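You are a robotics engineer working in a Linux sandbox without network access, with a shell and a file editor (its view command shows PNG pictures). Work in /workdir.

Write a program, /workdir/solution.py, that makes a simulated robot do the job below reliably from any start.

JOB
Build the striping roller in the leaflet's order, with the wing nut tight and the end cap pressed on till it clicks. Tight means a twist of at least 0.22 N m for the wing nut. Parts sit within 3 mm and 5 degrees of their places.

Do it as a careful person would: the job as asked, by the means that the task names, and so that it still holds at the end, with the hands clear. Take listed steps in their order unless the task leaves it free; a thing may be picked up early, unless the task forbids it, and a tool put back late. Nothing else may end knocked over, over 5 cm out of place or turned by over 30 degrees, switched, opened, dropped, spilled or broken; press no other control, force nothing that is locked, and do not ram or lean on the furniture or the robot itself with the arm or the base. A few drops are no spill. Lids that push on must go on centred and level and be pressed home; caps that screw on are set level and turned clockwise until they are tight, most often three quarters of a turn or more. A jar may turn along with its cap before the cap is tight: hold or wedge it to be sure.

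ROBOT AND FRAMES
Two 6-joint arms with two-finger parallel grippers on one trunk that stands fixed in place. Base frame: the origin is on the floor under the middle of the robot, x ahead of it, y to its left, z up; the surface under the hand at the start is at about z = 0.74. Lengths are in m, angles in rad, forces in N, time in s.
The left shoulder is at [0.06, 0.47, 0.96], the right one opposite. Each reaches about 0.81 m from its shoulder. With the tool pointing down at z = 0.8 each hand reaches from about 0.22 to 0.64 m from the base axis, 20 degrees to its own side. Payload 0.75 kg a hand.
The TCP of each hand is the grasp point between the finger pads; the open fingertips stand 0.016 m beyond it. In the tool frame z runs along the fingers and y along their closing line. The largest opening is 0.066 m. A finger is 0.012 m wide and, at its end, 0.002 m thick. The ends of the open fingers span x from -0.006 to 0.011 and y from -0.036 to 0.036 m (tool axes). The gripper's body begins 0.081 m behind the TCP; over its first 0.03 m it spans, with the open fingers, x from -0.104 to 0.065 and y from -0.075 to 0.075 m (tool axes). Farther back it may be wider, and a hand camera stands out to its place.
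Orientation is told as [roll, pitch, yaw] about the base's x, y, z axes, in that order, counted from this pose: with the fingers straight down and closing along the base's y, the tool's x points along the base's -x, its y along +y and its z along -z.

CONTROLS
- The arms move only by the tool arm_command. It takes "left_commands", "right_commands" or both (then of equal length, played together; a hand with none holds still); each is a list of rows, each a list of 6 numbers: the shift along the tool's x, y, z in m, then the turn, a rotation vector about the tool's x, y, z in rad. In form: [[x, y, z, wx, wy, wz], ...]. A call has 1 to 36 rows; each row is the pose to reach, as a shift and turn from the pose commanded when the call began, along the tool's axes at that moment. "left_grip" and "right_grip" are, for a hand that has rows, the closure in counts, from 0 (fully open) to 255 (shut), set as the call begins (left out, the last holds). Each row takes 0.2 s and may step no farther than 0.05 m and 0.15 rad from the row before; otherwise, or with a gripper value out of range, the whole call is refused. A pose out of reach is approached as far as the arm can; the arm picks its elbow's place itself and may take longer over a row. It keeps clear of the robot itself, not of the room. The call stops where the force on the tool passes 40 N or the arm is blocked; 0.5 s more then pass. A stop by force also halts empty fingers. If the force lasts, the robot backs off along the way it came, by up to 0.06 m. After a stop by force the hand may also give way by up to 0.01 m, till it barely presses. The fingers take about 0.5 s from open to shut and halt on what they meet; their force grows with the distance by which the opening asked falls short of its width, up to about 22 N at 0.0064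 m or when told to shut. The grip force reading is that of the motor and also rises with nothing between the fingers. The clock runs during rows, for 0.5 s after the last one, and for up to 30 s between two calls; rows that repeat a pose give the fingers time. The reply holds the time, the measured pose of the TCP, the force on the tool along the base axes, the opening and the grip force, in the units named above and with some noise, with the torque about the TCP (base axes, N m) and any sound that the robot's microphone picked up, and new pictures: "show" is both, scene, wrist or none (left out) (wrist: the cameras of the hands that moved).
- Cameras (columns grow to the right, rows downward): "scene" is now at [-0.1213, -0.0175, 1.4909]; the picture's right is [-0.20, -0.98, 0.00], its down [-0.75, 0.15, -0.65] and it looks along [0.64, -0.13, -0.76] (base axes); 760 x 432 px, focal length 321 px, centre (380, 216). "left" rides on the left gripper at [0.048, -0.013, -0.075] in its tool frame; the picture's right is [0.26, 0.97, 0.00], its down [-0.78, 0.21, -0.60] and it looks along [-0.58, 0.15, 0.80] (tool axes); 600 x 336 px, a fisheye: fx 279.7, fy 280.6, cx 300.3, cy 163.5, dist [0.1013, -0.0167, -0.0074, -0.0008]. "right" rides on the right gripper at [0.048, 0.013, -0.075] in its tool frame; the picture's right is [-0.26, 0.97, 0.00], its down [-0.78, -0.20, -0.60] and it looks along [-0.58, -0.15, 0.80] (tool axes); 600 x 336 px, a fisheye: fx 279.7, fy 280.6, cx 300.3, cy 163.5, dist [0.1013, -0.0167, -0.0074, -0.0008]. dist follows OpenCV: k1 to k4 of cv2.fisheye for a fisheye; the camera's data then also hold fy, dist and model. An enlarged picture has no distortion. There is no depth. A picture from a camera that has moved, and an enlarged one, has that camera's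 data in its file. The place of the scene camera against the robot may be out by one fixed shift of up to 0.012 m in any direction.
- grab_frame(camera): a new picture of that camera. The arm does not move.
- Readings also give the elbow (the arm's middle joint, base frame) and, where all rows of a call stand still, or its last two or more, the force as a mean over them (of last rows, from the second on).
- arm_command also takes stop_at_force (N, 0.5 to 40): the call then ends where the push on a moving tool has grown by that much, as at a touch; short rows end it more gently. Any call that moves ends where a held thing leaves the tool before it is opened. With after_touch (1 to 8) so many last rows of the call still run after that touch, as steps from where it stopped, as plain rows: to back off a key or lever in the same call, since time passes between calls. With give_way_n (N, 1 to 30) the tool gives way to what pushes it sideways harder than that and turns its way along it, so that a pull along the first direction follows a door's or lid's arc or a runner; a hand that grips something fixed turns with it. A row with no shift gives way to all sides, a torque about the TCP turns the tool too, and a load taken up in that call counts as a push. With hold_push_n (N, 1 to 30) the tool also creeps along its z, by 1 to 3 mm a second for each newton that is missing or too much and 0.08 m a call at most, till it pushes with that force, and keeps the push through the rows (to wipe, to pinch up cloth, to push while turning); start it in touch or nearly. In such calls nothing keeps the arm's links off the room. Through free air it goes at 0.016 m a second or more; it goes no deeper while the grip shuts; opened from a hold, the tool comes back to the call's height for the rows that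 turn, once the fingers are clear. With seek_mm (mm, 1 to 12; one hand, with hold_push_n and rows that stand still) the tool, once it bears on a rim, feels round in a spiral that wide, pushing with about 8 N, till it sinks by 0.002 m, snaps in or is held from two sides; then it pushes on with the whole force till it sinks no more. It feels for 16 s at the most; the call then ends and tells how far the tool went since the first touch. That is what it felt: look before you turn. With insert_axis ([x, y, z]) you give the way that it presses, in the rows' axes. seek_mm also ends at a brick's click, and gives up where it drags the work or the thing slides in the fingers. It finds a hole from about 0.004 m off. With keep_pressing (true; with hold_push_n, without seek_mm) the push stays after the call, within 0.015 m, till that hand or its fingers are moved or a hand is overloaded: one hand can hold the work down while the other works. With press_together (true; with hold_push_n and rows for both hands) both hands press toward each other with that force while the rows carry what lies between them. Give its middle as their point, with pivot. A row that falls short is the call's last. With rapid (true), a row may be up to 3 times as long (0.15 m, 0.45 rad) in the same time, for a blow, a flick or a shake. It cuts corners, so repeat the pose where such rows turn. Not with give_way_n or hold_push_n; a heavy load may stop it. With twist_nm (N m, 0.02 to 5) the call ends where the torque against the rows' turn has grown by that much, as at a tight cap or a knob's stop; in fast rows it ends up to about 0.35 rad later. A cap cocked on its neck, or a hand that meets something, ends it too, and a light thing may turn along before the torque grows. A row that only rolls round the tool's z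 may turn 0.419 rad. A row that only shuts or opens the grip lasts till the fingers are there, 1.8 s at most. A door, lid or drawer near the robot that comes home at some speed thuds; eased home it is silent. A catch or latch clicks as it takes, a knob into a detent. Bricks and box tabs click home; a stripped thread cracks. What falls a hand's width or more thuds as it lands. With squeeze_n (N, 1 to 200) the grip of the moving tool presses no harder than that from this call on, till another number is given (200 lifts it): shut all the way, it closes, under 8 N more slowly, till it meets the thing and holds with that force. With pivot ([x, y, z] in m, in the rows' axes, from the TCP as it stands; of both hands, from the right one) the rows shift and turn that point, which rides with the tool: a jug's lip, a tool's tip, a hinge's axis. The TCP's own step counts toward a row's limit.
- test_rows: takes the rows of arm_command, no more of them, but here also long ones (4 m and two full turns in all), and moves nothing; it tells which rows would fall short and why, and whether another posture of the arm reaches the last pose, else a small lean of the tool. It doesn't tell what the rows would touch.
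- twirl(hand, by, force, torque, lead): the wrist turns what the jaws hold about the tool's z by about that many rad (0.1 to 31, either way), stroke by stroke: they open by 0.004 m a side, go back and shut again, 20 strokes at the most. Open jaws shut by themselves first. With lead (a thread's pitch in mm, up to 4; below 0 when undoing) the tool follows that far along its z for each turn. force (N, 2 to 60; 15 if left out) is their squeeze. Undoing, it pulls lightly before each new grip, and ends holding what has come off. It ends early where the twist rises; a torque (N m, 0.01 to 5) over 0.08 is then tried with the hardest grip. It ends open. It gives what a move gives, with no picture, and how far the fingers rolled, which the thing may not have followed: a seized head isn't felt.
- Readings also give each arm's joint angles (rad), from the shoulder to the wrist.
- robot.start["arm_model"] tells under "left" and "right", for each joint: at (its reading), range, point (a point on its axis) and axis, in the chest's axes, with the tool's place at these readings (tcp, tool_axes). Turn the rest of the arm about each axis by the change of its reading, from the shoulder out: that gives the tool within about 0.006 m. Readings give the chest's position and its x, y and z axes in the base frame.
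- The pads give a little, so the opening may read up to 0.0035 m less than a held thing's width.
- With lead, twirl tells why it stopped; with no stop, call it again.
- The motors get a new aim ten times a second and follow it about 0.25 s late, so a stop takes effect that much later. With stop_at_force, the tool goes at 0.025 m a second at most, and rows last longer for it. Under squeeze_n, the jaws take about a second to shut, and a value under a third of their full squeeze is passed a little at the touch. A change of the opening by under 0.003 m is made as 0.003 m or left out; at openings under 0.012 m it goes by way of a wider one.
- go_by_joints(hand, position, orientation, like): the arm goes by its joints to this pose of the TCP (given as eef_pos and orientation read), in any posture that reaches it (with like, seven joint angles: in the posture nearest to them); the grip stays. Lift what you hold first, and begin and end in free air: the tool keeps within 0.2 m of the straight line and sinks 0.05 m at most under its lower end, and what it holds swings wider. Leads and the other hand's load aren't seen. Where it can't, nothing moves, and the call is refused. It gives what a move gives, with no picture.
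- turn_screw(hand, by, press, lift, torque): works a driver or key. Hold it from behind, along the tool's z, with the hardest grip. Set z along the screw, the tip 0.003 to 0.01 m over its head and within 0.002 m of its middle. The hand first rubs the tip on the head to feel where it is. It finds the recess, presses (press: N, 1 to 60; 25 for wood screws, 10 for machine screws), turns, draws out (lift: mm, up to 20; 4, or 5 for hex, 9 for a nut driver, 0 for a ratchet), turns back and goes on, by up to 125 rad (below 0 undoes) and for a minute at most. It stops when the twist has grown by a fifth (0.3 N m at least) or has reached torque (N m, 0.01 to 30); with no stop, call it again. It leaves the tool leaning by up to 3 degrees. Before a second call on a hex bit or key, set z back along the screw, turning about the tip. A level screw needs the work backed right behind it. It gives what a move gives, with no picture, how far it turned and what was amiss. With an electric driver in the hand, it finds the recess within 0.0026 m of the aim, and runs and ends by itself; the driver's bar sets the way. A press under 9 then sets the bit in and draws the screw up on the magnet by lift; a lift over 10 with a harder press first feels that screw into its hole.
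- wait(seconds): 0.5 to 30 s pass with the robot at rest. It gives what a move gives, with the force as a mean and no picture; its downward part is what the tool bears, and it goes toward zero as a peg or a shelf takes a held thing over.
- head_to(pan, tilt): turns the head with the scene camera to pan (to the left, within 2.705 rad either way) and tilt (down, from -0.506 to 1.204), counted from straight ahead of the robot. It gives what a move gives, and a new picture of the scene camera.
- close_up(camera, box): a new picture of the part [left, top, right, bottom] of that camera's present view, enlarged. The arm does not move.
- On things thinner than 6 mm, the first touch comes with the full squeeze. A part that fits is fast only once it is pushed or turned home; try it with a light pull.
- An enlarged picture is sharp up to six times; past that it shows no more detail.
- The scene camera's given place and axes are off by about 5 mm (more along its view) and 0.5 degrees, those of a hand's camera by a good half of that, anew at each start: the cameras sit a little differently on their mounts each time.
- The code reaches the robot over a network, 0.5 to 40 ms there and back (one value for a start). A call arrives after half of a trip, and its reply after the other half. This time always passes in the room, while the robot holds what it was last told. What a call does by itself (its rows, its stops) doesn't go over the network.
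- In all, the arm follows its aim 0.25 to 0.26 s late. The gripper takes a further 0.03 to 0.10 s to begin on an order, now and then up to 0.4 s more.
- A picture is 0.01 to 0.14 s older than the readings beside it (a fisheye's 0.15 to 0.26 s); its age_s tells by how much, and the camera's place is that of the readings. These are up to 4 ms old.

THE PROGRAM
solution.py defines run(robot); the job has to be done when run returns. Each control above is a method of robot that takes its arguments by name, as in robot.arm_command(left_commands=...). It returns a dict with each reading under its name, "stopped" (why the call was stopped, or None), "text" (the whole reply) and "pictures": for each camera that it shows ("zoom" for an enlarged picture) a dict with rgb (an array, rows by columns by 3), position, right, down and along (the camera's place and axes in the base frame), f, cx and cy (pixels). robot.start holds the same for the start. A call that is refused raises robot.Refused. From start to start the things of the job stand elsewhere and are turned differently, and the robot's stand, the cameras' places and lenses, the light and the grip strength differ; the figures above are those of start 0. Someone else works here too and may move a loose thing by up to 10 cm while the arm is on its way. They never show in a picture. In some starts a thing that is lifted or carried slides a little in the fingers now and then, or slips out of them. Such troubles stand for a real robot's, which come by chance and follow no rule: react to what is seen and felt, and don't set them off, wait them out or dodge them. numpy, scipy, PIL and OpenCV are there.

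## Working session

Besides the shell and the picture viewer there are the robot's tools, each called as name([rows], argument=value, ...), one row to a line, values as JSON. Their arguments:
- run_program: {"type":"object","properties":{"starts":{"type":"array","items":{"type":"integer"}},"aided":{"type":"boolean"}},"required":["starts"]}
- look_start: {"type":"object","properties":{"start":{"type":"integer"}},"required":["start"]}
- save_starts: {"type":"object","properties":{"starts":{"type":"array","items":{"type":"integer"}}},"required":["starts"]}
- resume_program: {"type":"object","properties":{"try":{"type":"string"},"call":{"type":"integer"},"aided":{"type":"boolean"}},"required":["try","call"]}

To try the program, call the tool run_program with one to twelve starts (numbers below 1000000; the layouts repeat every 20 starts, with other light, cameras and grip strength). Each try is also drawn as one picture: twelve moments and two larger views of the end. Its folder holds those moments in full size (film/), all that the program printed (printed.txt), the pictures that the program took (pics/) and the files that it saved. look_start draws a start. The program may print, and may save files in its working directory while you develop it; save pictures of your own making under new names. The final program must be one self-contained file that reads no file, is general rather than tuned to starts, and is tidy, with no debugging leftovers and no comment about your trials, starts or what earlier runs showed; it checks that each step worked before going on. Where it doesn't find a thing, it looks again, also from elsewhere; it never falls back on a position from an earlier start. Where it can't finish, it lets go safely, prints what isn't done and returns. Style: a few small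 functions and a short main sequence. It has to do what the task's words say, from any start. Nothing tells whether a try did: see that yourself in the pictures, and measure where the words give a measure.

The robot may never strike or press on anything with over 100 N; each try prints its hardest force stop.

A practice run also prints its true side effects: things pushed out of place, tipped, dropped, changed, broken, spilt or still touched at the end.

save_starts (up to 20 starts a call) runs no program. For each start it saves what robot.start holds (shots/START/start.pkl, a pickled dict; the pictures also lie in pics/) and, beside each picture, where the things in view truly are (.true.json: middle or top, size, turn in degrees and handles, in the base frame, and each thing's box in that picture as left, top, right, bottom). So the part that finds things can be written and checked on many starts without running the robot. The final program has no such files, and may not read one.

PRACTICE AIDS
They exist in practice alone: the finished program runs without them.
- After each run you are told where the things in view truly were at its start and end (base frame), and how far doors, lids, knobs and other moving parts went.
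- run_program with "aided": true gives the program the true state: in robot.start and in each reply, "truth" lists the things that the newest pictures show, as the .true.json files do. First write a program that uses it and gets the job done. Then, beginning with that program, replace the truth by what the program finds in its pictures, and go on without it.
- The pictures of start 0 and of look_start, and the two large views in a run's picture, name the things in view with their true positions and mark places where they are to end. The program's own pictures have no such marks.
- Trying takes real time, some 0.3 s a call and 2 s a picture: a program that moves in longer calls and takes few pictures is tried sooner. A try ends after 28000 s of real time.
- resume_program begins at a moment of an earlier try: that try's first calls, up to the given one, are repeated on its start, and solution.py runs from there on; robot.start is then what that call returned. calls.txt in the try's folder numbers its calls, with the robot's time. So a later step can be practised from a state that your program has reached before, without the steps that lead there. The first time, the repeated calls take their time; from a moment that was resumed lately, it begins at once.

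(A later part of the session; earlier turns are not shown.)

View /tmp/recov0.png

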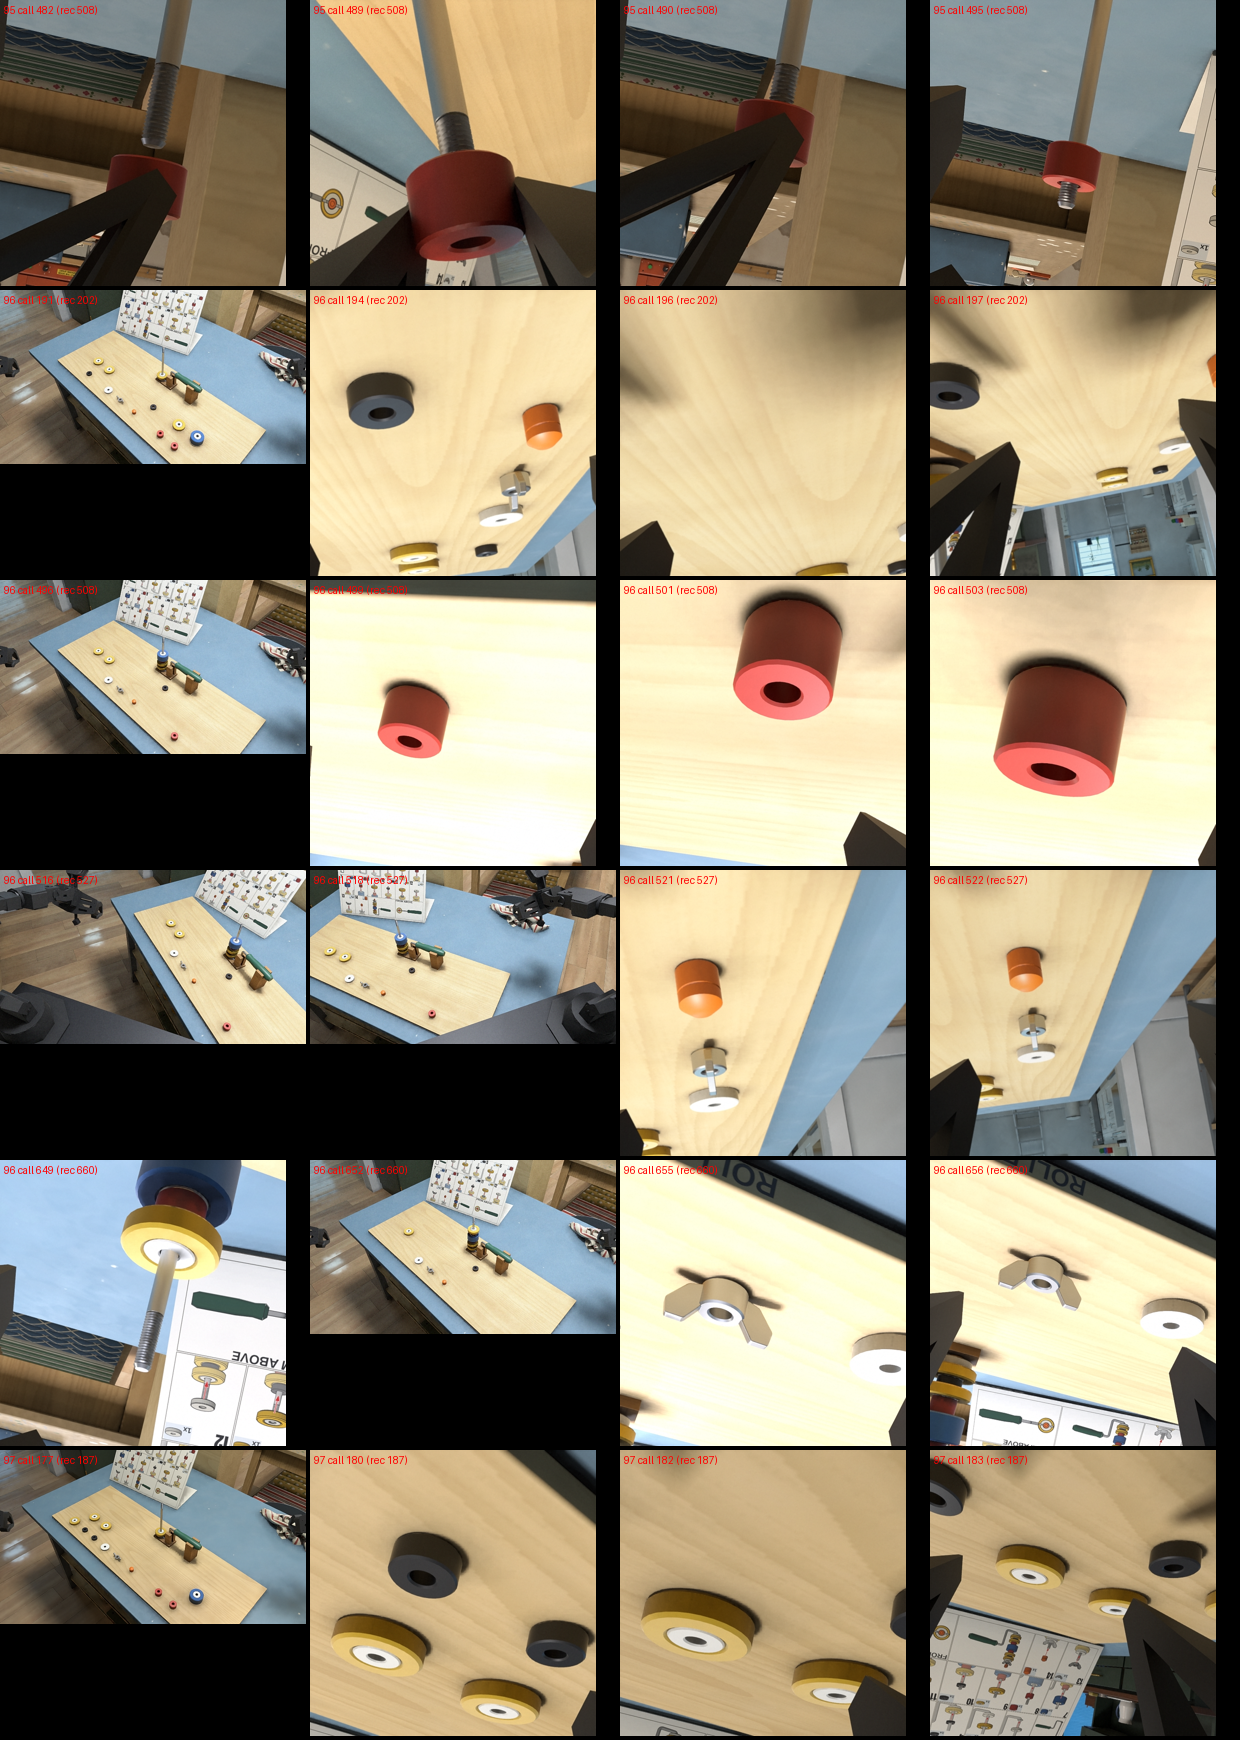

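View /tmp/recov1.png

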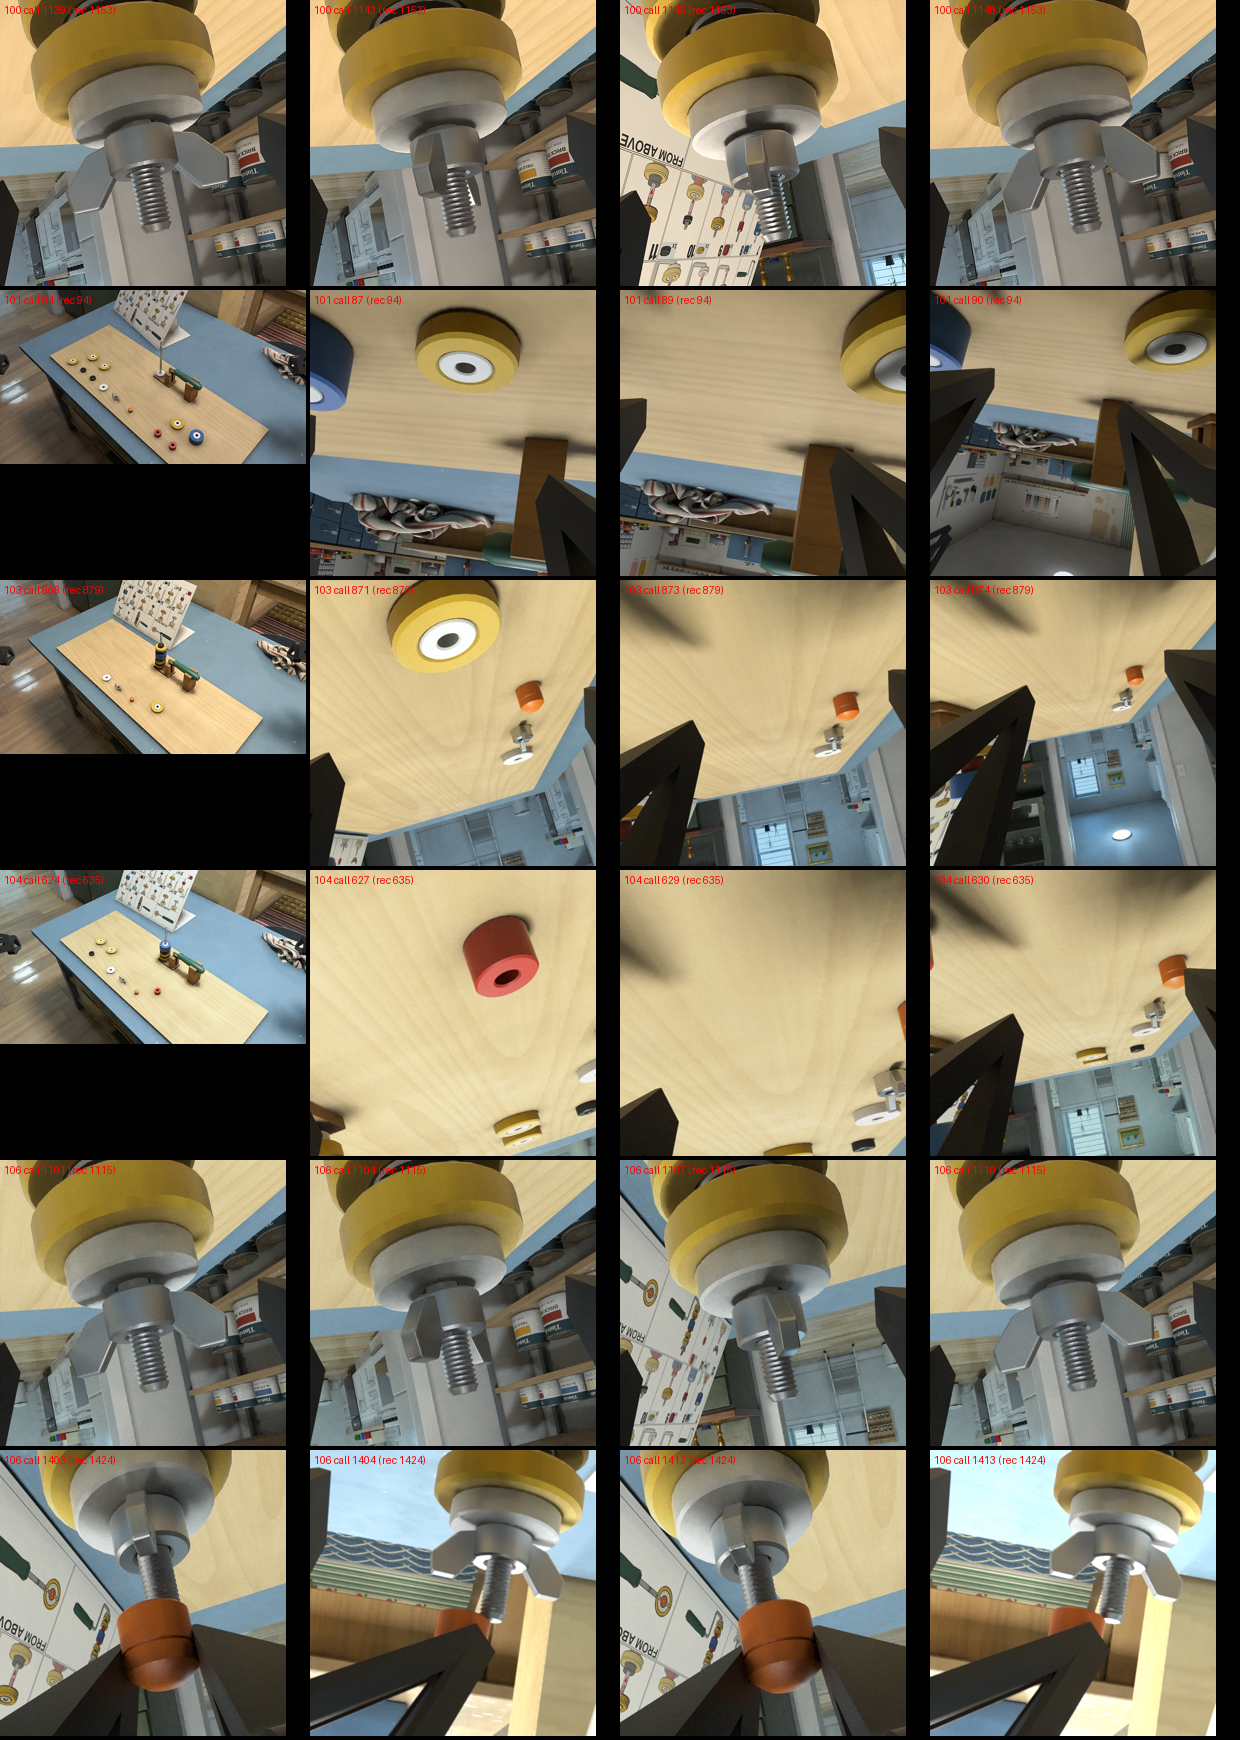

